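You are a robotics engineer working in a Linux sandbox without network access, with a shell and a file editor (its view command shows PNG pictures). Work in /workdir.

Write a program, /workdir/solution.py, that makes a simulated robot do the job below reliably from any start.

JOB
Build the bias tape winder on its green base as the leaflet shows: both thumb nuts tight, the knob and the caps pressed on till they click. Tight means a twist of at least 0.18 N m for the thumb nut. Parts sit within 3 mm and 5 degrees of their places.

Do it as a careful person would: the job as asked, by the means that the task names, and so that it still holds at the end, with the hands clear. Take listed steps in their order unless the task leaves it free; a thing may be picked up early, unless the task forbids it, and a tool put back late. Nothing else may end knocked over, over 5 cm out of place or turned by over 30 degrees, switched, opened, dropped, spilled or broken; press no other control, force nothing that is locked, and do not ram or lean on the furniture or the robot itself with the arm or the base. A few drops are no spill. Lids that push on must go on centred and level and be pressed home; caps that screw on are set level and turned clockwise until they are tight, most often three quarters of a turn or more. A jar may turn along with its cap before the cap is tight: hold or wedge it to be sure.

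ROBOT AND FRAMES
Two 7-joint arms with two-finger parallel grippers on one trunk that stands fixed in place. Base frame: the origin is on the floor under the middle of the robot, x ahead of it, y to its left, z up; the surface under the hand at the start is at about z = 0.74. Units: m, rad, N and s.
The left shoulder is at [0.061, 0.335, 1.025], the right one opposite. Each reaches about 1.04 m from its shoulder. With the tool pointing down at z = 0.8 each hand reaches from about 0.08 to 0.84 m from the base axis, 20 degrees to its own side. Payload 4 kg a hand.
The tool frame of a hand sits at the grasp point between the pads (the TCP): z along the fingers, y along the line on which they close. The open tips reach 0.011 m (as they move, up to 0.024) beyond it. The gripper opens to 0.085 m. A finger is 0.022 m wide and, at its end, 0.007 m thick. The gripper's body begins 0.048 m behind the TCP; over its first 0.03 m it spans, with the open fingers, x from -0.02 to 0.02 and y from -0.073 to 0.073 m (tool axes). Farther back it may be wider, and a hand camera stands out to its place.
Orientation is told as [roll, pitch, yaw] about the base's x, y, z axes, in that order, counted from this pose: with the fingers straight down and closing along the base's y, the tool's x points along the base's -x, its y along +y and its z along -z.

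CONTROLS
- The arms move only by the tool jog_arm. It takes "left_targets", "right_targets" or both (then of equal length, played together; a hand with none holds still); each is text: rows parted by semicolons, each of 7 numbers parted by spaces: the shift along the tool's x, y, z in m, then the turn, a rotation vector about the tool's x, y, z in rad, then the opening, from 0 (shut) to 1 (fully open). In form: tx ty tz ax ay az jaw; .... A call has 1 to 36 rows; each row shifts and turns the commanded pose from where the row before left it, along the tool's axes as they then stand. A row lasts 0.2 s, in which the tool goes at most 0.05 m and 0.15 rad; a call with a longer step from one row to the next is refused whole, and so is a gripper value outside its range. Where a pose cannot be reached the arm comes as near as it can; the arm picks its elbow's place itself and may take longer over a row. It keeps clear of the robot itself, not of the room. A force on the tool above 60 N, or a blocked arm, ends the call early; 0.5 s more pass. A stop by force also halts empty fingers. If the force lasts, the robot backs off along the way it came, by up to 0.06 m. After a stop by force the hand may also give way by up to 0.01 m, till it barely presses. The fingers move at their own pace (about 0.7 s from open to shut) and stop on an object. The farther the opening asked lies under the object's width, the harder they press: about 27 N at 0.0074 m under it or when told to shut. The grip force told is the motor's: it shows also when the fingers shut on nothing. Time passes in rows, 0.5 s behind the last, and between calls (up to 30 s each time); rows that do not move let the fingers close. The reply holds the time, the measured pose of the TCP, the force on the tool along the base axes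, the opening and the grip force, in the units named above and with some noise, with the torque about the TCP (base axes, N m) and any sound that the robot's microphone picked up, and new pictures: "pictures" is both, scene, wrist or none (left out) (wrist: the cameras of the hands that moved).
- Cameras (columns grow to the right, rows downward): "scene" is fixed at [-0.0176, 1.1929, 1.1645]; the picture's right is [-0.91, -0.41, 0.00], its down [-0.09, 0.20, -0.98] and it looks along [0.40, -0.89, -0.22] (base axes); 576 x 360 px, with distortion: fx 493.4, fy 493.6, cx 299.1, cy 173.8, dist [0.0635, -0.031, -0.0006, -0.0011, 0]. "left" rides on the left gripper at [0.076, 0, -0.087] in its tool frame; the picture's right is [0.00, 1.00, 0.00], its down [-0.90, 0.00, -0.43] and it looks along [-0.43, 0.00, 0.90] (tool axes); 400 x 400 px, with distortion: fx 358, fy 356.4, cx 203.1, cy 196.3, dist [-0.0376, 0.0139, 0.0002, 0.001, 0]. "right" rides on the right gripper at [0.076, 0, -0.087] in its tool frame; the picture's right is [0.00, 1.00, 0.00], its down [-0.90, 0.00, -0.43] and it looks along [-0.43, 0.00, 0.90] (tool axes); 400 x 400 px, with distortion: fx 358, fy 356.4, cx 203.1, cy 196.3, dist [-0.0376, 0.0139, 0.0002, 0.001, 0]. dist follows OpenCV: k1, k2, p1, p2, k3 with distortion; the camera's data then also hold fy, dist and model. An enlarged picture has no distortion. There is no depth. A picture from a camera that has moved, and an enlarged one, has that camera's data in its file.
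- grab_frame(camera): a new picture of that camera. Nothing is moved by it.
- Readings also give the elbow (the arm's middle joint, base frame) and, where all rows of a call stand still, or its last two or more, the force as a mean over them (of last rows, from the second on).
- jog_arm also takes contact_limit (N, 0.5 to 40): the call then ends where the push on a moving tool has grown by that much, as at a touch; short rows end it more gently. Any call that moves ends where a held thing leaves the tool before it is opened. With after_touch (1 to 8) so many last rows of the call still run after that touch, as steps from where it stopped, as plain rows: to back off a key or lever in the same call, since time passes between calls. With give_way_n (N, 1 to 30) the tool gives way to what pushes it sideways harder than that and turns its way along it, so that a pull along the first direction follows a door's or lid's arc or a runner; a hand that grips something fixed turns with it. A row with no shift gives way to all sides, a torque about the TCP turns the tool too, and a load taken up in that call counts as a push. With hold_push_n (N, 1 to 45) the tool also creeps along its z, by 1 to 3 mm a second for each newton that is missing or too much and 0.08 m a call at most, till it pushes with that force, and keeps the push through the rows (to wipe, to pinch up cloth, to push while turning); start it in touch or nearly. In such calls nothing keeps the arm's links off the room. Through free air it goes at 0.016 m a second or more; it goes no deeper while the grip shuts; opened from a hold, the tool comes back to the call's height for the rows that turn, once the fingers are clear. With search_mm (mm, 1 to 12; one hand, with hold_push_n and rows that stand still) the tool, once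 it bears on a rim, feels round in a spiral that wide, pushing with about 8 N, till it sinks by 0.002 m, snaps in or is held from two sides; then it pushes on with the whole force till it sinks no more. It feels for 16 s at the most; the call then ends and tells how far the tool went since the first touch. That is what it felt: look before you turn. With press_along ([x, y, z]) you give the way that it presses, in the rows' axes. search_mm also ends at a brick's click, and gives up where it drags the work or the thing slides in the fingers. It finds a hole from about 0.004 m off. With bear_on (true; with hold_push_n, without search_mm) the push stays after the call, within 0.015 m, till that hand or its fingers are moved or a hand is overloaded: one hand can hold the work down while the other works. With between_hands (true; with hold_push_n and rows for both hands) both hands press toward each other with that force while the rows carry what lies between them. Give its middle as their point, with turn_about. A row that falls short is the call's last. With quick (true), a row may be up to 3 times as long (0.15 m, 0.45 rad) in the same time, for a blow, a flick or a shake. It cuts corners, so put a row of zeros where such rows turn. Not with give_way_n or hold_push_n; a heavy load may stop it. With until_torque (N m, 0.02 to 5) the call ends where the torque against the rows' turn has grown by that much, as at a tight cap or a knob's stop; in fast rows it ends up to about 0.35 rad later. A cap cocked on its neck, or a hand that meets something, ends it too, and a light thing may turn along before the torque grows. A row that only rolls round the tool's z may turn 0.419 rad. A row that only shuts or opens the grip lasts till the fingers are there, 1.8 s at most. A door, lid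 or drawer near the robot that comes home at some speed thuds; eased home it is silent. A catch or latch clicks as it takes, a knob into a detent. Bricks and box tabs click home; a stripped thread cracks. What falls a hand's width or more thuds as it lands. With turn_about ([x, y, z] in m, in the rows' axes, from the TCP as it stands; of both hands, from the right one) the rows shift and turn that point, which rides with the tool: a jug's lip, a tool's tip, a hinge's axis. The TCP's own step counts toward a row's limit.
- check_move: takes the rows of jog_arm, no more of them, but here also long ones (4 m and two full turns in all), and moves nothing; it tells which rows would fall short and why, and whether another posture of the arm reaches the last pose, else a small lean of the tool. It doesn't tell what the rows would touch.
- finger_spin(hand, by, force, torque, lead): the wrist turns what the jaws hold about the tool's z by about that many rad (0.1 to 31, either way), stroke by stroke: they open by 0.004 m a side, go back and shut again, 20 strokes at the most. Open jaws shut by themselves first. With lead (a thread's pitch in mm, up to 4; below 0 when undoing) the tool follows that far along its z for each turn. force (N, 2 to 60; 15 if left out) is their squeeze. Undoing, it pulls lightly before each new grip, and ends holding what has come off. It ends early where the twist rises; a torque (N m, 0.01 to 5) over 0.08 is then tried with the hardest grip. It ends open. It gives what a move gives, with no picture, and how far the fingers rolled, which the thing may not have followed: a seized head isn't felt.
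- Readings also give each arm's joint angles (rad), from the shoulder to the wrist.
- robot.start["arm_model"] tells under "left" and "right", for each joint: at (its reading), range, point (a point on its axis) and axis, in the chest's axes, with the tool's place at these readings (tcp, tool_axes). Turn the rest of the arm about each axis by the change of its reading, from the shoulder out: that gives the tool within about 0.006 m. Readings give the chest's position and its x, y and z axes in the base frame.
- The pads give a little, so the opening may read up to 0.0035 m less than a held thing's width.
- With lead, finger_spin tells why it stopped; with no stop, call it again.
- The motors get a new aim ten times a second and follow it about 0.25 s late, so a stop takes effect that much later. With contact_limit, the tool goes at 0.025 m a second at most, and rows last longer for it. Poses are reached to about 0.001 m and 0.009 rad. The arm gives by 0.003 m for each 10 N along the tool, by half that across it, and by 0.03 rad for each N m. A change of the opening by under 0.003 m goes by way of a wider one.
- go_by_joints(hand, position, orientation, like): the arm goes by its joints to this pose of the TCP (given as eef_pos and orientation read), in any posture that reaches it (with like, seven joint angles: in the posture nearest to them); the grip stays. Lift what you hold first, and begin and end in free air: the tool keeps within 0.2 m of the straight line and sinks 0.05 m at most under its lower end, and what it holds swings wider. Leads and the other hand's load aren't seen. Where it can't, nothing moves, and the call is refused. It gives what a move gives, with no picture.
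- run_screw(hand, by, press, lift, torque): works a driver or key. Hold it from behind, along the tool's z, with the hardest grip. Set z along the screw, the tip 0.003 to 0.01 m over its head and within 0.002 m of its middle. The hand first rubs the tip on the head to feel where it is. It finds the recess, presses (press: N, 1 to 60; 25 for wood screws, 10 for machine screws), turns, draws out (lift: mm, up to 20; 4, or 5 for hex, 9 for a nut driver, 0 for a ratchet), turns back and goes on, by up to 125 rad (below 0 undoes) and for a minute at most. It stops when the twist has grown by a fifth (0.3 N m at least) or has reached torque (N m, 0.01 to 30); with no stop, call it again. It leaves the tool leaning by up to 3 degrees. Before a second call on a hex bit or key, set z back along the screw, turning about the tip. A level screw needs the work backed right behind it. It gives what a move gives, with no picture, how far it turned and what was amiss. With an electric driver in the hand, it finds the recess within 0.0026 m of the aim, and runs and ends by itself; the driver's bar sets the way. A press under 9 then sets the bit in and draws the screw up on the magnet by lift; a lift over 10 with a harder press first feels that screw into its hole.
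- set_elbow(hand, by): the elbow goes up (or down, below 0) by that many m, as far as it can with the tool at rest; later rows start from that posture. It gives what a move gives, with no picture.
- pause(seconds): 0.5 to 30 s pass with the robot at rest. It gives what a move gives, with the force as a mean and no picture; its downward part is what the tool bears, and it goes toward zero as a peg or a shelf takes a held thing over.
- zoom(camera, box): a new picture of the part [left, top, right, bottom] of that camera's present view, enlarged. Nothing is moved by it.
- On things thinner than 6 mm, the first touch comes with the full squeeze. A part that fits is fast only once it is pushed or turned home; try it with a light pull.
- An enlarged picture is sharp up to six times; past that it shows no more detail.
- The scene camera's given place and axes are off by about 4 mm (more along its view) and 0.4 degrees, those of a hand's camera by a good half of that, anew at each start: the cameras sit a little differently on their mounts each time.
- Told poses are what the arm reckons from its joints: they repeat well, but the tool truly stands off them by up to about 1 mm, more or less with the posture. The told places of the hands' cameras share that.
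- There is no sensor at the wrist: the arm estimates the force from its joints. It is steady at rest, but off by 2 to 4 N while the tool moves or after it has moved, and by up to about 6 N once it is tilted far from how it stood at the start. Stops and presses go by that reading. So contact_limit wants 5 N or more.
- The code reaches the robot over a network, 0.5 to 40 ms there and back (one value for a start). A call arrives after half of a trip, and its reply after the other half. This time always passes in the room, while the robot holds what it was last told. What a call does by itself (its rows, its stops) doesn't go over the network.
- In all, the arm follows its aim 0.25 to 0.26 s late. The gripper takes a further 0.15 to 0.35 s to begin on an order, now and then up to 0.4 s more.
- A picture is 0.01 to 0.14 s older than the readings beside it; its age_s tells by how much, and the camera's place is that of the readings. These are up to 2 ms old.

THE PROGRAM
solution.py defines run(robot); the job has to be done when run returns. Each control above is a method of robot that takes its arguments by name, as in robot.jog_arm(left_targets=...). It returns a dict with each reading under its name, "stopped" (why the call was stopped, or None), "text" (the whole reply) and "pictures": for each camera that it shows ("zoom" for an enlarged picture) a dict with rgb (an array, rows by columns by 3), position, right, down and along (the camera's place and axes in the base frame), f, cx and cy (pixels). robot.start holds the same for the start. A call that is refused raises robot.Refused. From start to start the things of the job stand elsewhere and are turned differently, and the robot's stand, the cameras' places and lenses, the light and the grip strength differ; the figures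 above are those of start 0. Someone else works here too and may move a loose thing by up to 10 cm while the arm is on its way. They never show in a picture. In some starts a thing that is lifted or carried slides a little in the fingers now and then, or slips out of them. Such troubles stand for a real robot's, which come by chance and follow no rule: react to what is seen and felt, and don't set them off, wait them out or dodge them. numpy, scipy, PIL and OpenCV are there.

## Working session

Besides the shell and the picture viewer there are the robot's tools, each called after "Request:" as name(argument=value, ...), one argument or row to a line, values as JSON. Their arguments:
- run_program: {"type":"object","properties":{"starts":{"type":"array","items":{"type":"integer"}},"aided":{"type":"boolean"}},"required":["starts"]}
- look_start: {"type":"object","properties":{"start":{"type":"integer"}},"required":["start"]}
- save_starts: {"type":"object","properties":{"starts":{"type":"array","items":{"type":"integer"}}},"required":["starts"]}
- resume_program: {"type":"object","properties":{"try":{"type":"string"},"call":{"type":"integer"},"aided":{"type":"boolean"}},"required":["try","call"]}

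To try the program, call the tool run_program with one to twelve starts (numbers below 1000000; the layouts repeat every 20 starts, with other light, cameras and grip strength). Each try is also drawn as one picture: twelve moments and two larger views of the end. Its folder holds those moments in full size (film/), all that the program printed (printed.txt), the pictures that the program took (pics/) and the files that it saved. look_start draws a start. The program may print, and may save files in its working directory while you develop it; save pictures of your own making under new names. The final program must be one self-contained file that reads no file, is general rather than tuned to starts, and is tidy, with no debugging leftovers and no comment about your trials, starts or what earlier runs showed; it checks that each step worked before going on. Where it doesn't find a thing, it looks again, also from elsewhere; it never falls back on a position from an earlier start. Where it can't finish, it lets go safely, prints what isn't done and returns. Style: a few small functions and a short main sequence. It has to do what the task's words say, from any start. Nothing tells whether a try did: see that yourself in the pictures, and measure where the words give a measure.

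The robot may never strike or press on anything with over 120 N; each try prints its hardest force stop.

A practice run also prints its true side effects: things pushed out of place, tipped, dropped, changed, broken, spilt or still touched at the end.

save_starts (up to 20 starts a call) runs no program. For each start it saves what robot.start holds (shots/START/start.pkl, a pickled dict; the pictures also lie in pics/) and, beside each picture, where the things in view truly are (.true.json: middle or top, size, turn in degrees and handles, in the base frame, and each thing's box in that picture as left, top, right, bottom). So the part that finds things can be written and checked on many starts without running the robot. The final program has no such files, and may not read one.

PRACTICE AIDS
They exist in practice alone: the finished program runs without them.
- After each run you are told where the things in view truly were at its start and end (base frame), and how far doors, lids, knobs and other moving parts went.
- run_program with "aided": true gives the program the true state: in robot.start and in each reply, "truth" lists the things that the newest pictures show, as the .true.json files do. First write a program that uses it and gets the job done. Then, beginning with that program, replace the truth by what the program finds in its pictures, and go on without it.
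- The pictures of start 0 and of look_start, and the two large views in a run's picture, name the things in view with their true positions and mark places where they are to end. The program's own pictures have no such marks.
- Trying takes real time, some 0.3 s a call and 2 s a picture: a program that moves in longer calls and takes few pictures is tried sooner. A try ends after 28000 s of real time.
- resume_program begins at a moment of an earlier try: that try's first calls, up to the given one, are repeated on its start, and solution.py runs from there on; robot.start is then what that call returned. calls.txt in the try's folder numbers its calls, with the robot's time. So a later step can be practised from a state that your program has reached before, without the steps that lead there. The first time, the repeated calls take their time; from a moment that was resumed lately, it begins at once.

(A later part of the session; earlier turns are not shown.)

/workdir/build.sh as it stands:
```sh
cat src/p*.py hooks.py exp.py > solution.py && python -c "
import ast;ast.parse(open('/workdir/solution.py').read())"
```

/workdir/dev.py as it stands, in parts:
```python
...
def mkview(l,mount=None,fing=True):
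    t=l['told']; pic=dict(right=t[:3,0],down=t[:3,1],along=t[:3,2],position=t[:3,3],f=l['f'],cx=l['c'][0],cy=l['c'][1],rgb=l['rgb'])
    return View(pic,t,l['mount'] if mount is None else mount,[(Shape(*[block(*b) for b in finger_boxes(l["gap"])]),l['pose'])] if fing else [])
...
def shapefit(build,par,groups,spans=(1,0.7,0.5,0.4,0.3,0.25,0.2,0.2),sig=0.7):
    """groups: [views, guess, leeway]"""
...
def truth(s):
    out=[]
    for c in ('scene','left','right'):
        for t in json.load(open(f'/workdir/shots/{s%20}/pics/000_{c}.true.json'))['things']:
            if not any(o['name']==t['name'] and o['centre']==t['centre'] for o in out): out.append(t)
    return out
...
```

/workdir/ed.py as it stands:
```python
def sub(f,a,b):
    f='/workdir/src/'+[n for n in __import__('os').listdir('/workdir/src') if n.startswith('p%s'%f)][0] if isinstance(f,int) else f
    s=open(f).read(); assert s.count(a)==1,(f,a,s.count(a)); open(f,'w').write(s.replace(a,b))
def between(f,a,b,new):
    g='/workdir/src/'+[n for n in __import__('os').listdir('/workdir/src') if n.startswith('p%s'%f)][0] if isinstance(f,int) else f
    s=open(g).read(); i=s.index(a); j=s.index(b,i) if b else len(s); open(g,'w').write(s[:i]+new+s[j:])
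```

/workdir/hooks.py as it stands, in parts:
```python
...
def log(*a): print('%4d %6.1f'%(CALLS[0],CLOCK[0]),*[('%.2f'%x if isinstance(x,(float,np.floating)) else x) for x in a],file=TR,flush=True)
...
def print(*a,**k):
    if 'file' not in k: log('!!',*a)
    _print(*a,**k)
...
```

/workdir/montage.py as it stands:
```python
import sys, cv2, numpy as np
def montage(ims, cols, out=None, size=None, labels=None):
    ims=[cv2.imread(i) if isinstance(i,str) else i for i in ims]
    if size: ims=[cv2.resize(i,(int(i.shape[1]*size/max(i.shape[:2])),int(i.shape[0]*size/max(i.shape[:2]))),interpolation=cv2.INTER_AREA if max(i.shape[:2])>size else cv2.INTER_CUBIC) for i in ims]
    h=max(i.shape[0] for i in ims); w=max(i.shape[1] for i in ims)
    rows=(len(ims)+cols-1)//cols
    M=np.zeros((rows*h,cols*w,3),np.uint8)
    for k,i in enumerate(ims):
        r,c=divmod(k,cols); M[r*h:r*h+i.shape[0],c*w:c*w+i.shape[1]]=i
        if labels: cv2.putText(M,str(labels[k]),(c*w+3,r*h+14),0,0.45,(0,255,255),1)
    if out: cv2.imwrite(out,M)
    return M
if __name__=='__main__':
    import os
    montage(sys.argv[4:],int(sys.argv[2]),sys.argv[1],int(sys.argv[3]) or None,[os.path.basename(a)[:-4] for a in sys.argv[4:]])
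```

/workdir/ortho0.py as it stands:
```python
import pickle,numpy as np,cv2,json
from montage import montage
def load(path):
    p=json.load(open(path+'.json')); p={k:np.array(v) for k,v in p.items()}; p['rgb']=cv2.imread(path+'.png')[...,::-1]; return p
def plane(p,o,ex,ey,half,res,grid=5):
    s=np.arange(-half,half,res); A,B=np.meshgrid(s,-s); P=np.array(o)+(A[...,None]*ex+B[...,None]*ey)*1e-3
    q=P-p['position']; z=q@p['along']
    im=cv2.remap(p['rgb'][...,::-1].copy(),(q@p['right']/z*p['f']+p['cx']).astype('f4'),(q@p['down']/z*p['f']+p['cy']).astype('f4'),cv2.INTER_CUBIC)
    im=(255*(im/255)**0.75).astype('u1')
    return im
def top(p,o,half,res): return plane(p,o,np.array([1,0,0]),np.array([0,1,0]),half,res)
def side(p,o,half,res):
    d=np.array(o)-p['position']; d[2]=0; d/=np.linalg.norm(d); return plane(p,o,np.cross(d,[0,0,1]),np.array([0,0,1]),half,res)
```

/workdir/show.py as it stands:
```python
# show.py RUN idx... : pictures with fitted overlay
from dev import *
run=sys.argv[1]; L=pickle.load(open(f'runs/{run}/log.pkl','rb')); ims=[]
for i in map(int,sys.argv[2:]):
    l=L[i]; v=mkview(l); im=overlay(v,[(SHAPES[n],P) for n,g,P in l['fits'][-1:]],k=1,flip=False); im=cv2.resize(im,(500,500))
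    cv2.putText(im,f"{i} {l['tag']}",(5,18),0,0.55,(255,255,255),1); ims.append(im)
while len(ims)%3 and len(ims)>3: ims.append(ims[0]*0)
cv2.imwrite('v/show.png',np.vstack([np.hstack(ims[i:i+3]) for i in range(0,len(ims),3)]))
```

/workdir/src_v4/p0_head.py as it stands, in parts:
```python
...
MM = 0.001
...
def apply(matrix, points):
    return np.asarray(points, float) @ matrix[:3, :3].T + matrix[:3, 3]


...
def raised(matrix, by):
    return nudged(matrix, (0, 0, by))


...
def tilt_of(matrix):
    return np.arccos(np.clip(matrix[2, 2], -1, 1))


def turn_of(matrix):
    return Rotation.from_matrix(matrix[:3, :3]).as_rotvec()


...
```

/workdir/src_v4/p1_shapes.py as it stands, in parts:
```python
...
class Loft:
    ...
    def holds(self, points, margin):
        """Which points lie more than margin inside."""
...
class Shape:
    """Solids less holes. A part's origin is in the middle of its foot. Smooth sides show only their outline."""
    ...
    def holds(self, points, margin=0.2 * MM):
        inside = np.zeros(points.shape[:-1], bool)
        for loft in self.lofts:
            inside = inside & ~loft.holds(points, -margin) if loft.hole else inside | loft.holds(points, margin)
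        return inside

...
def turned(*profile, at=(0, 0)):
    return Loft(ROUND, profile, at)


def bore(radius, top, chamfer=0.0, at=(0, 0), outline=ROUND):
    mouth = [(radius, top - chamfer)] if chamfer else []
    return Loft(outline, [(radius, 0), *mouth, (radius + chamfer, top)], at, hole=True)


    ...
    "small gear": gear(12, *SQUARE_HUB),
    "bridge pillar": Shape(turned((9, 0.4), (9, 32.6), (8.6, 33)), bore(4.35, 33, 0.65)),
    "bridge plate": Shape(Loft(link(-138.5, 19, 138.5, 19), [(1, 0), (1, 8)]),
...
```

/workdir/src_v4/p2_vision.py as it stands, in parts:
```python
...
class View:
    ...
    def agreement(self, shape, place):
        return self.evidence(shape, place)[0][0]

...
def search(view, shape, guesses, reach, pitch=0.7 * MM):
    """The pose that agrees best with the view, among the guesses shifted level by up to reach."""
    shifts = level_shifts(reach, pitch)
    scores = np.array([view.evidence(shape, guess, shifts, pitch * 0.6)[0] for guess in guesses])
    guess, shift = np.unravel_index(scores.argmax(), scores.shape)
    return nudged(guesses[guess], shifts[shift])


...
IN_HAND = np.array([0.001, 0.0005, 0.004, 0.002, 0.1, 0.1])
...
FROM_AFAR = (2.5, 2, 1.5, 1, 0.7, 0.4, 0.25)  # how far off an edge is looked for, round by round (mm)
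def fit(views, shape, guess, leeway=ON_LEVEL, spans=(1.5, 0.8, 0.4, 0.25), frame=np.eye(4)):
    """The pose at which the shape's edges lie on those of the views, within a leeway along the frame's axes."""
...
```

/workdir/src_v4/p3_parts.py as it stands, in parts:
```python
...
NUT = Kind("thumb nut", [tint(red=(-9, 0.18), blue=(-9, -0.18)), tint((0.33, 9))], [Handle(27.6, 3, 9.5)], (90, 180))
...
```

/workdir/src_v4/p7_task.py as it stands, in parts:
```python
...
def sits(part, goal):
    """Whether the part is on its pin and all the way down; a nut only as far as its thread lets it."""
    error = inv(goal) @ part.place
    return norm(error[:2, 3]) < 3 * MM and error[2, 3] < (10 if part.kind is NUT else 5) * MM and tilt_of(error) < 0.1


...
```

```bash
cd /workdir && cat dev.py | head -60; cat > t33.py <<'E'
from dev import *
import glob,collections
D=collections.defaultdict(list)
for r in sorted(glob.glob('runs/027_start*')+glob.glob('runs/021_start*')+glob.glob('runs/018_start*')):
    L=pickle.load(open(r+'/log.pkl','rb'))
    for i,l in enumerate(L):
        if l['tag'].endswith('check_hold') and L[i-1]['tag'].endswith('inspect') and l['fits']:
            l['run']=r; l['i']=i; D[l['fits'][-1][0]].append(l)
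pickle.dump(dict(D),open('v/holds.pkl','wb'))
for n,ls in D.items():
    d=[]
    for l in ls:
        g=l['pose']@l['held']; P=l['fits'][-1][2]; R=l['pose'][:3,:3]
        d.append(np.r_[(P-g)[:3,3]@R*1e3,np.degrees(turn_of(P@inv(g))@R)])
    d=np.array(d); print('%-18s'%n,len(d),'med',np.median(d,0)[[0,1,2,4,5]].round(1),'sd',(1.48*np.median(abs(d-np.median(d,0)),0))[[0,1,2,4,5]].round(2),'max',abs(d).max(0)[[0,1,2,4,5]].round(1))
E
python t33.py
```

```text
import glob,pickle,json,time,sys
for _f in sorted(glob.glob('/workdir/src/p*.py')): exec(compile(open(_f).read(),_f,'exec'))
from montage import montage
from ortho0 import load
np.set_printoptions(precision=2,suppress=True,linewidth=170)
def overlay(v,items,k=2,col=(0,255,0),gamma=0.8,flip=True):
    im=cv2.resize((255*(v.rgb[...,::-1]/255)**gamma).astype('u1'),None,fx=k,fy=k,interpolation=cv2.INTER_CUBIC)
    for sh,T in items:
        for u in (v.pixels(v.edges(sh,T)[0])+0.5)*k-0.5:
            if k>=2: cv2.circle(im,tuple(int(round(a*8)) for a in u),7,col,-1,cv2.LINE_AA,3)
            else: im[int(round(u[1])),int(round(u[0]))]=col
    return im[::-1,::-1].copy() if flip else im
def six(T): return np.r_[T[:3,3]*1e3,Rotation.from_matrix(T[:3,:3]).as_euler('xyz',degrees=True)]
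def mkview(l,mount=None,fing=True):
    t=l['told']; pic=dict(right=t[:3,0],down=t[:3,1],along=t[:3,2],position=t[:3,3],f=l['f'],cx=l['c'][0],cy=l['c'][1],rgb=l['rgb'])
    return View(pic,t,l['mount'] if mount is None else mount,[(Shape(*[block(*b) for b in finger_boxes(l["gap"])]),l['pose'])] if fing else [])
def getlog(n): return pickle.load(open(glob.glob('/workdir/runs/%03d_*/log.pkl'%n)[0],'rb'))
def alllines(sh,eye):
    lines = sh.rims + [line for loft in sh.lofts for line in loft.flanks(eye)]
    return list(map(np.concatenate, zip(*lines)))
def shapefit(build,par,groups,spans=(1,0.7,0.5,0.4,0.3,0.25,0.2,0.2),sig=0.7):
    """groups: [views, guess, leeway]"""
    names=list(par); x0=np.array([par[k] for k in names],float)+0.0013; x=x0.copy(); T=[g[1] for g in groups]; n=len(x); G=len(groups)
    for span in np.array(spans)*MM:
        sh=build(**dict(zip(names,x))); shs=[build(**dict(zip(names,x+1e-4*e))) for e in np.eye(n)]; F=[]
        for gi,(views,_,_) in enumerate(groups):
            for v in views:
                eye=apply(inv(T[gi]),v.camera[:3,3]); p,a=alllines(sh,eye); P=apply(T[gi],p); A=a@T[gi][:3,:3].T
                m=~sh.hides(p,eye)&~sh.holds(p)&v.sees(P)
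                if not m.any(): continue
                ac=unit(np.cross(A,P-v.camera[:3,3]))[m]; rows=np.zeros((m.sum(),n+6*G))
                for k,s2 in enumerate(shs):
                    p2=alllines(s2,eye)[0]
                    if len(p2)==len(p): rows[:,k]=np.clip((((p2-p)@T[gi][:3,:3].T)[m]*ac).sum(1)/1e-7,-3,3)
                rows[:,n+6*gi:n+6*gi+6]=np.c_[ac,np.cross(P[m]-T[gi][:3,3],ac)]
                F.append((rows,*v.edge_offsets(P[m],A[m],ac,span)))
        drift=np.concatenate([(x-x0)*MM]+[np.r_[t[:3,3]-g[1][:3,3],turn_of(t@inv(g[1]))] for t,g in zip(T,groups)])
        st=robust_step(*map(np.concatenate,zip(*F)),span,drift,np.concatenate([np.full(n,sig*MM)]+[g[2] for g in groups]))
        x=x+st[:n]/MM; T=[nudged(t,st[n+6*i:n+6*i+3],st[n+6*i+3:n+6*i+6]) for i,t in enumerate(T)]
    print({k:round(float(v),2) for k,v in zip(names,x)})
    return build(**dict(zip(names,x))),T
def truth(s):
    out=[]
    for c in ('scene','left','right'):
        for t in json.load(open(f'/workdir/shots/{s%20}/pics/000_{c}.true.json'))['things']:
            if not any(o['name']==t['name'] and o['centre']==t['centre'] for o in out): out.append(t)
    return out
S9=[0,2,4,7,8,9,10,11,12,16,18,19]
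def log9(s): return pickle.load(open(f'/workdir/runs/009_start{s}/log.pkl','rb'))
thrust collar      104 med [ 0.   0.2  0.2 -0.3  0. ] sd [0.42 0.15 0.5  0.46 0.12] max [0.9 0.7 2.3 1.9 1. ]
large gear         34 med [-0.3  0.1  0.4  0.1 -0. ] sd [0.26 0.11 0.23 0.13 0.05] max [ 1.8  0.8 14.3  0.5  3.9]
idler gear         34 med [ 0.   0.1 -0.1 -0.  -0. ] sd [0.24 0.13 0.36 0.09 0.1 ] max [0.6 0.7 1.4 0.2 3.8]
small gear         34 med [ 0.   0.1  0.2 -0.1 -0.1] sd [0.21 0.2  0.35 0.19 0.13] max [0.7 0.7 6.4 0.6 8.5]
bridge pillar      68 med [ 0.6  0.1 -1.   0.6  0.1] sd [0.28 0.19 0.5  0.31 0.27] max [1.2 1.  2.5 2.2 1.5]
bridge plate       38 med [-0.   0.   0.5  0.   0. ] sd [0.32 0.14 0.52 0.38 0.09] max [0.6 0.8 2.8 3.  0.3]
thumb nut          63 med [-0.2  0.1  0.5 -0.3 -0. ] sd [0.55 0.13 0.58 0.35 0.26] max [1.1 0.6 1.5 1.2 2.2]
guide roller       31 med [-0.3  0.1  0.5 -0.2  0. ] sd [0.32 0.14 0.54 0.17 0.1 ] max [1.1 0.5 1.9 1.  0.3]
crank arm          32 med [ 0.2  0.  -0.4 -0.2 -0. ] sd [0.29 0.18 0.5  0.44 0.43] max [0.7 1.  2.2 2.6 1.1]
lower reel flange  30 med [-0.1  0.1  0.1 -0.1 -0.1] sd [0.27 0.15 0.33 0.08 0.38] max [0.6 0.4 1.  0.6 1.3]
knob               31 med [ 0.2  0.1 -0.   0.1  0. ] sd [0.46 0.17 0.53 0.24 0.19] max [0.7 0.6 3.2 0.5 2.6]
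reel core          33 med [-0.4  0.1  0.6 -0.2  0.1] sd [0.49 0.14 0.44 0.16 0.41] max [1.1 0.9 5.7 4.  2.6]
upper reel flange  30 med [-0.3  0.1  0.6 -0.1  0.3] sd [0.22 0.13 0.29 0.14 0.46] max [0.7 0.4 4.1 0.4 3. ]
cap                60 med [ 0.7  0.1 -0.8 -1.1  0.1] sd [0.2  0.11 0.2  0.2  0.16] max [1.  0.7 1.4 1.4 0.5]
```

```bash
cd /workdir && cat > t34.py <<'E'
from dev import *
D=pickle.load(open('v/holds.pkl','rb'))
def ev(name,shape,ls,leeway=IN_HAND):
    d=[]
    for l in ls:
        v=l.setdefault('v',None) or mkview(l); l['v']=v
        g=l['pose']@l['held']; R=l['pose'][:3,:3]
        P=search(v,shape,[raised(g,s) for s in np.arange(-2.4,2.5,0.8)*MM],0.8*MM); P=fit([v],shape,P,leeway,FROM_AFAR,l['pose'])
        d.append(np.r_[(P-g)[:3,3]@R*1e3,np.degrees(turn_of(P@inv(g))@R),v.agreement(shape,P)])
    d=np.array(d); print(name,len(d),'med',np.median(d,0)[[0,1,2,4,6]].round(2),'sd',d.std(0)[[0,1,2,4]].round(2),flush=True)
if __name__=='__main__':
    ls=D['bridge pillar'][::3]
    def build(r,h,b,c,e): return Shape(turned((r,0.4),(r,h-e),(r-e,h)),bore(b,h,c))
    shapefit(build,dict(r=9,h=33,b=4.35,c=0.65,e=0.4),[([mkview(l)],l['pose']@l['held'],np.array([1e-5,1e-5,1e-5,1e-5,1e-5,1e-5])) for l in ls])
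    for p in [(9,33,4.35,.65,.4),(8.9,33,4.3,.65,.4),(8.85,33,4.3,.65,.4),(8.9,33,4.3,.65,.5)]: ev(p,build(*p),ls)
    ls=D['cap'][::3]
    for k in (1,0.99): ev(('cap',k),Shape(turned((10*k,0),(10.9*k,1.2),(10.9*k,12),(7.9*k,16)),bore(5.4,11),smooth=True),ls)
E
python t34.py; python show.py 027_start101 34 39 43 44 45 46
```

```text
{'r': 8.76, 'h': 33.06, 'b': 4.27, 'c': 0.64, 'e': 0.24}
(9, 33, 4.35, 0.65, 0.4) 23 med [ 0.68  0.09 -0.99  0.54  0.71] sd [0.24 0.36 0.67 0.81]
(8.9, 33, 4.3, 0.65, 0.4) 23 med [ 0.44  0.1  -0.8   0.91  0.72] sd [0.29 0.34 0.62 0.84]
(8.85, 33, 4.3, 0.65, 0.4) 23 med [ 0.25  0.11 -0.44  0.81  0.72] sd [0.28 0.34 0.62 0.82]
(8.9, 33, 4.3, 0.65, 0.5) 23 med [ 0.31  0.09 -0.34 -0.02  0.71] sd [0.38 0.34 0.74 1.06]
('cap', 1) 20 med [ 0.75  0.11 -0.7  -1.03  0.75] sd [0.21 0.1  0.26 0.22]
('cap', 0.99) 20 med [ 0.45  0.11 -0.26 -1.36  0.76] sd [0.25 0.1  0.31 0.23]
```

View /workdir/v/show.png

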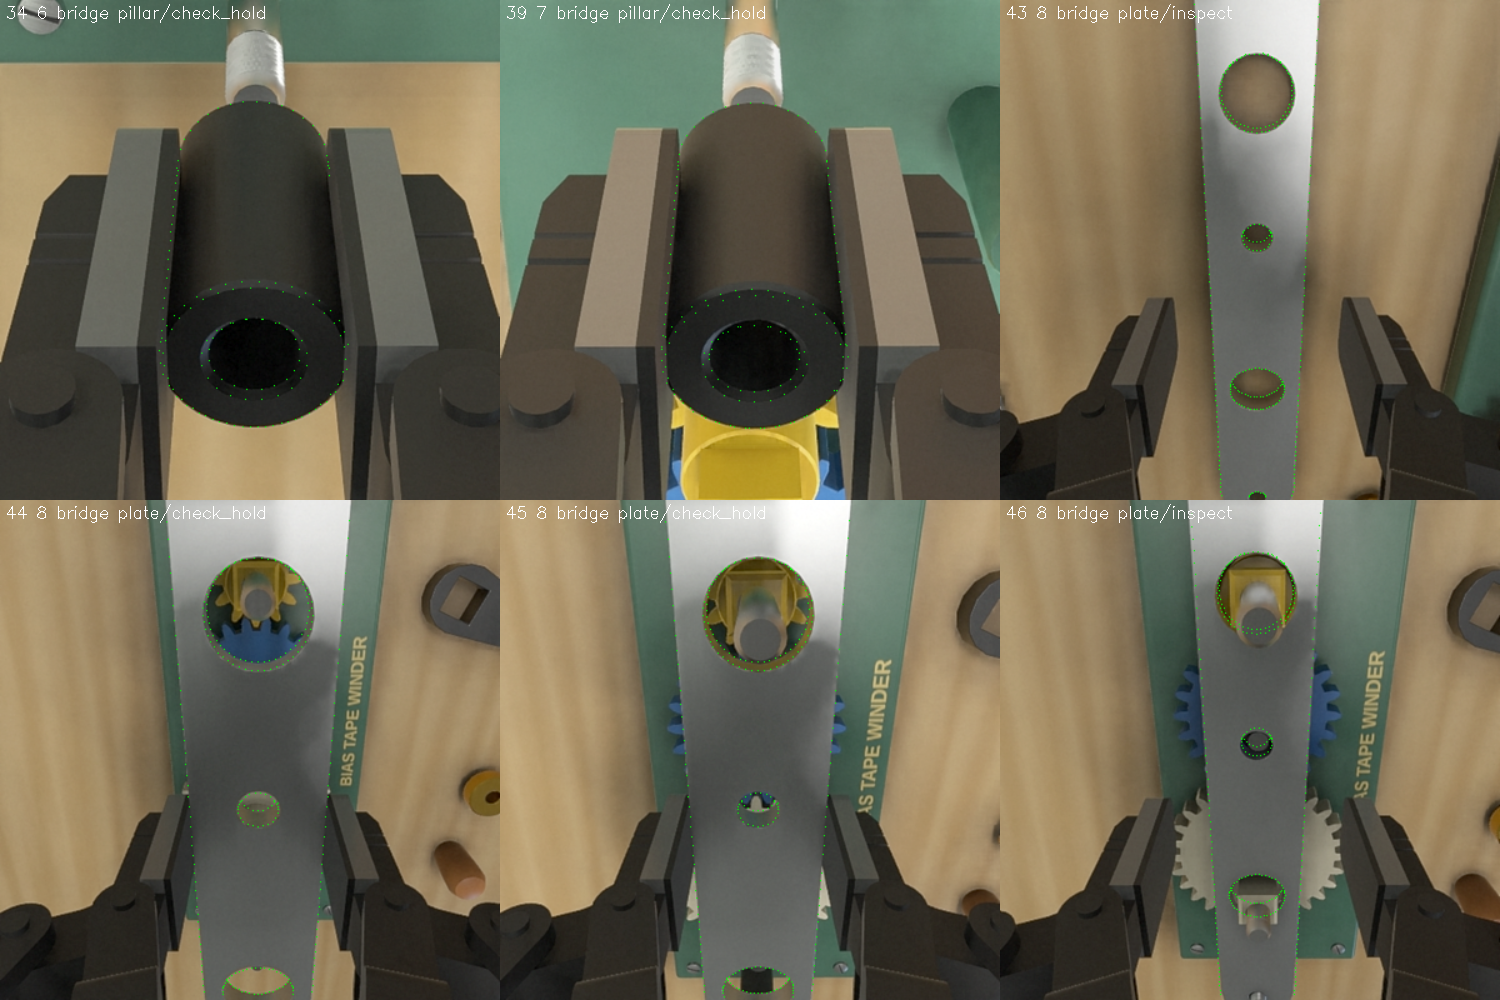

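```bash
cd /workdir && cat > t35.py <<'E'
from t34 import *
ls=D['bridge pillar'][::2]
def build(r,h,b,c,f): return Shape(turned((r,f),(r,h)),bore(b,h,c))
shapefit(build,dict(r=8.8,h=33,b=4.3,c=0.65,f=0.4),[([mkview(l)],l['pose']@l['held'],np.array([1e-5,1e-5,1e-5,1e-5,1e-5,1e-5])) for l in ls])
for p in [(8.8,33,4.3,.65,.4),(8.75,33,4.3,.65,0),(8.7,33,4.25,.65,0),(8.7,33,4.3,.65,0.4),(8.65,33,4.25,.65,0)]: ev(p,build(*p),ls)
E
python t35.py; grep -o '"name": "bridge pillar[^}]*' shots/0/pics/000_scene.true.json | head -1; python -c "
from dev import *
print([t for t in truth(0) if 'pillar' in t['name']][0])"
```

```text
{'r': 8.68, 'h': 33.06, 'b': 4.28, 'c': 0.67, 'f': -0.14}
(8.8, 33, 4.3, 0.65, 0.4) 34 med [ 0.41  0.14 -1.14  1.34  0.76] sd [0.22 0.32 0.44 0.15]
(8.75, 33, 4.3, 0.65, 0) 34 med [ 0.46  0.14 -0.81  0.83  0.77] sd [0.23 0.3  0.5  0.21]
(8.7, 33, 4.25, 0.65, 0) 34 med [ 0.24  0.13 -0.5   0.69  0.76] sd [0.23 0.29 0.47 0.2 ]
(8.7, 33, 4.3, 0.65, 0.4) 34 med [-0.09  0.14 -0.46  1.05  0.77] sd [0.27 0.3  0.47 0.16]
(8.65, 33, 4.25, 0.65, 0) 34 med [ 0.04  0.13 -0.24  0.59  0.76] sd [0.31 0.29 0.48 0.2 ]
"name": "bridge pillar", "centre": [0.343, 0.264, 0.756], "size": [0.018, 0.018, 0.033], "yaw": 44.0, "tilt": 0, "foot_top_z": [0.74, 0.773], "box": [322, 252, 330, 270]
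{'name': 'bridge pillar', 'centre': [0.343, 0.264, 0.756], 'size': [0.018, 0.018, 0.033], 'yaw': 44.0, 'tilt': 0, 'foot_top_z': [0.74, 0.773], 'box': [322, 252, 330, 270]}
```

```bash
cd /workdir && python - <<'E'
from ed import *
sub(1,'Shape(turned((9, 0.4), (9, 32.6), (8.6, 33)), bore(4.35, 33, 0.65))','Shape(turned((8.65, 0), (8.65, 33)), bore(4.25, 33, 0.65))')
sub(7,'''    error = inv(goal) @ part.place
    return norm(error[:2, 3]) < 3 * MM and error[2, 3] < (10 if part.kind is NUT else 5) * MM and tilt_of(error) < 0.1
''','''    error, corners = inv(goal) @ part.place, part.kind.shape.corners
    proud = (apply(error, corners) - corners)[:, 2].max()
    return norm(error[:2, 3]) < 3 * MM and proud < (11 if part.kind is NUT else 5) * MM and tilt_of(error) < 0.1
''')
E
sh build.sh; cat t20.py | head -30; grep -h "sunk short" runs/02[017]_start*/trace.txt | wc -l
```

```text
from dev import *
KINDS={k.name:k for k in (BASE,LEAFLET)+BIG_KINDS+SMALL_KINDS}
class R: pass
C=pickle.load(open('v/drops.pkl','rb'))
for i,c in enumerate(C):
    if len(c['close'])<2 or i%2!=int(sys.argv[1]): continue
    r=R(); r.start=pickle.load(open(f"shots/{c['s']}/start.pkl",'rb')); arms=[Arm(r,'left'),Arm(r,'right')]
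    k=KINDS[c['name']]; V=[mkview(l) for l in c['close']]; t=c['t']
    th=[Thing(KINDS[n],P) for n,P in c['over']['things']]; th.append(Thing(FURNITURE,th[0].place))
    part=Thing(k,pose(*t['centre'],yaw=np.radians(t['yaw']))@pose(*-k.shape.middle)); part.place=locate(V,part); cl=clashes(part,th); th.append(part)
    seat=[s for s in SEATS if s.kind is k][0]; t0=time.time()
    p=plan_to_seat(arms,th,part,seat,pose(*np.r_[seat.at or (-24,0),seat.foot]*MM)); w='direct'
    if not p:
        p=plan_detour(arms,th,part); w='detour' if p else 'NONE'
    print(i,k.name,'t',t['tilt'],'clash'*int(cl),w,'%.0fs'%(time.time()-t0),*((p.arm.name,round(p.cost,1),np.array([tilt_of(part.place@p.grip),tilt_of(p.goal@p.grip),tilt_of(p.goal)]),round(p.drop*1e3)) if p else ()),flush=True)
831
```

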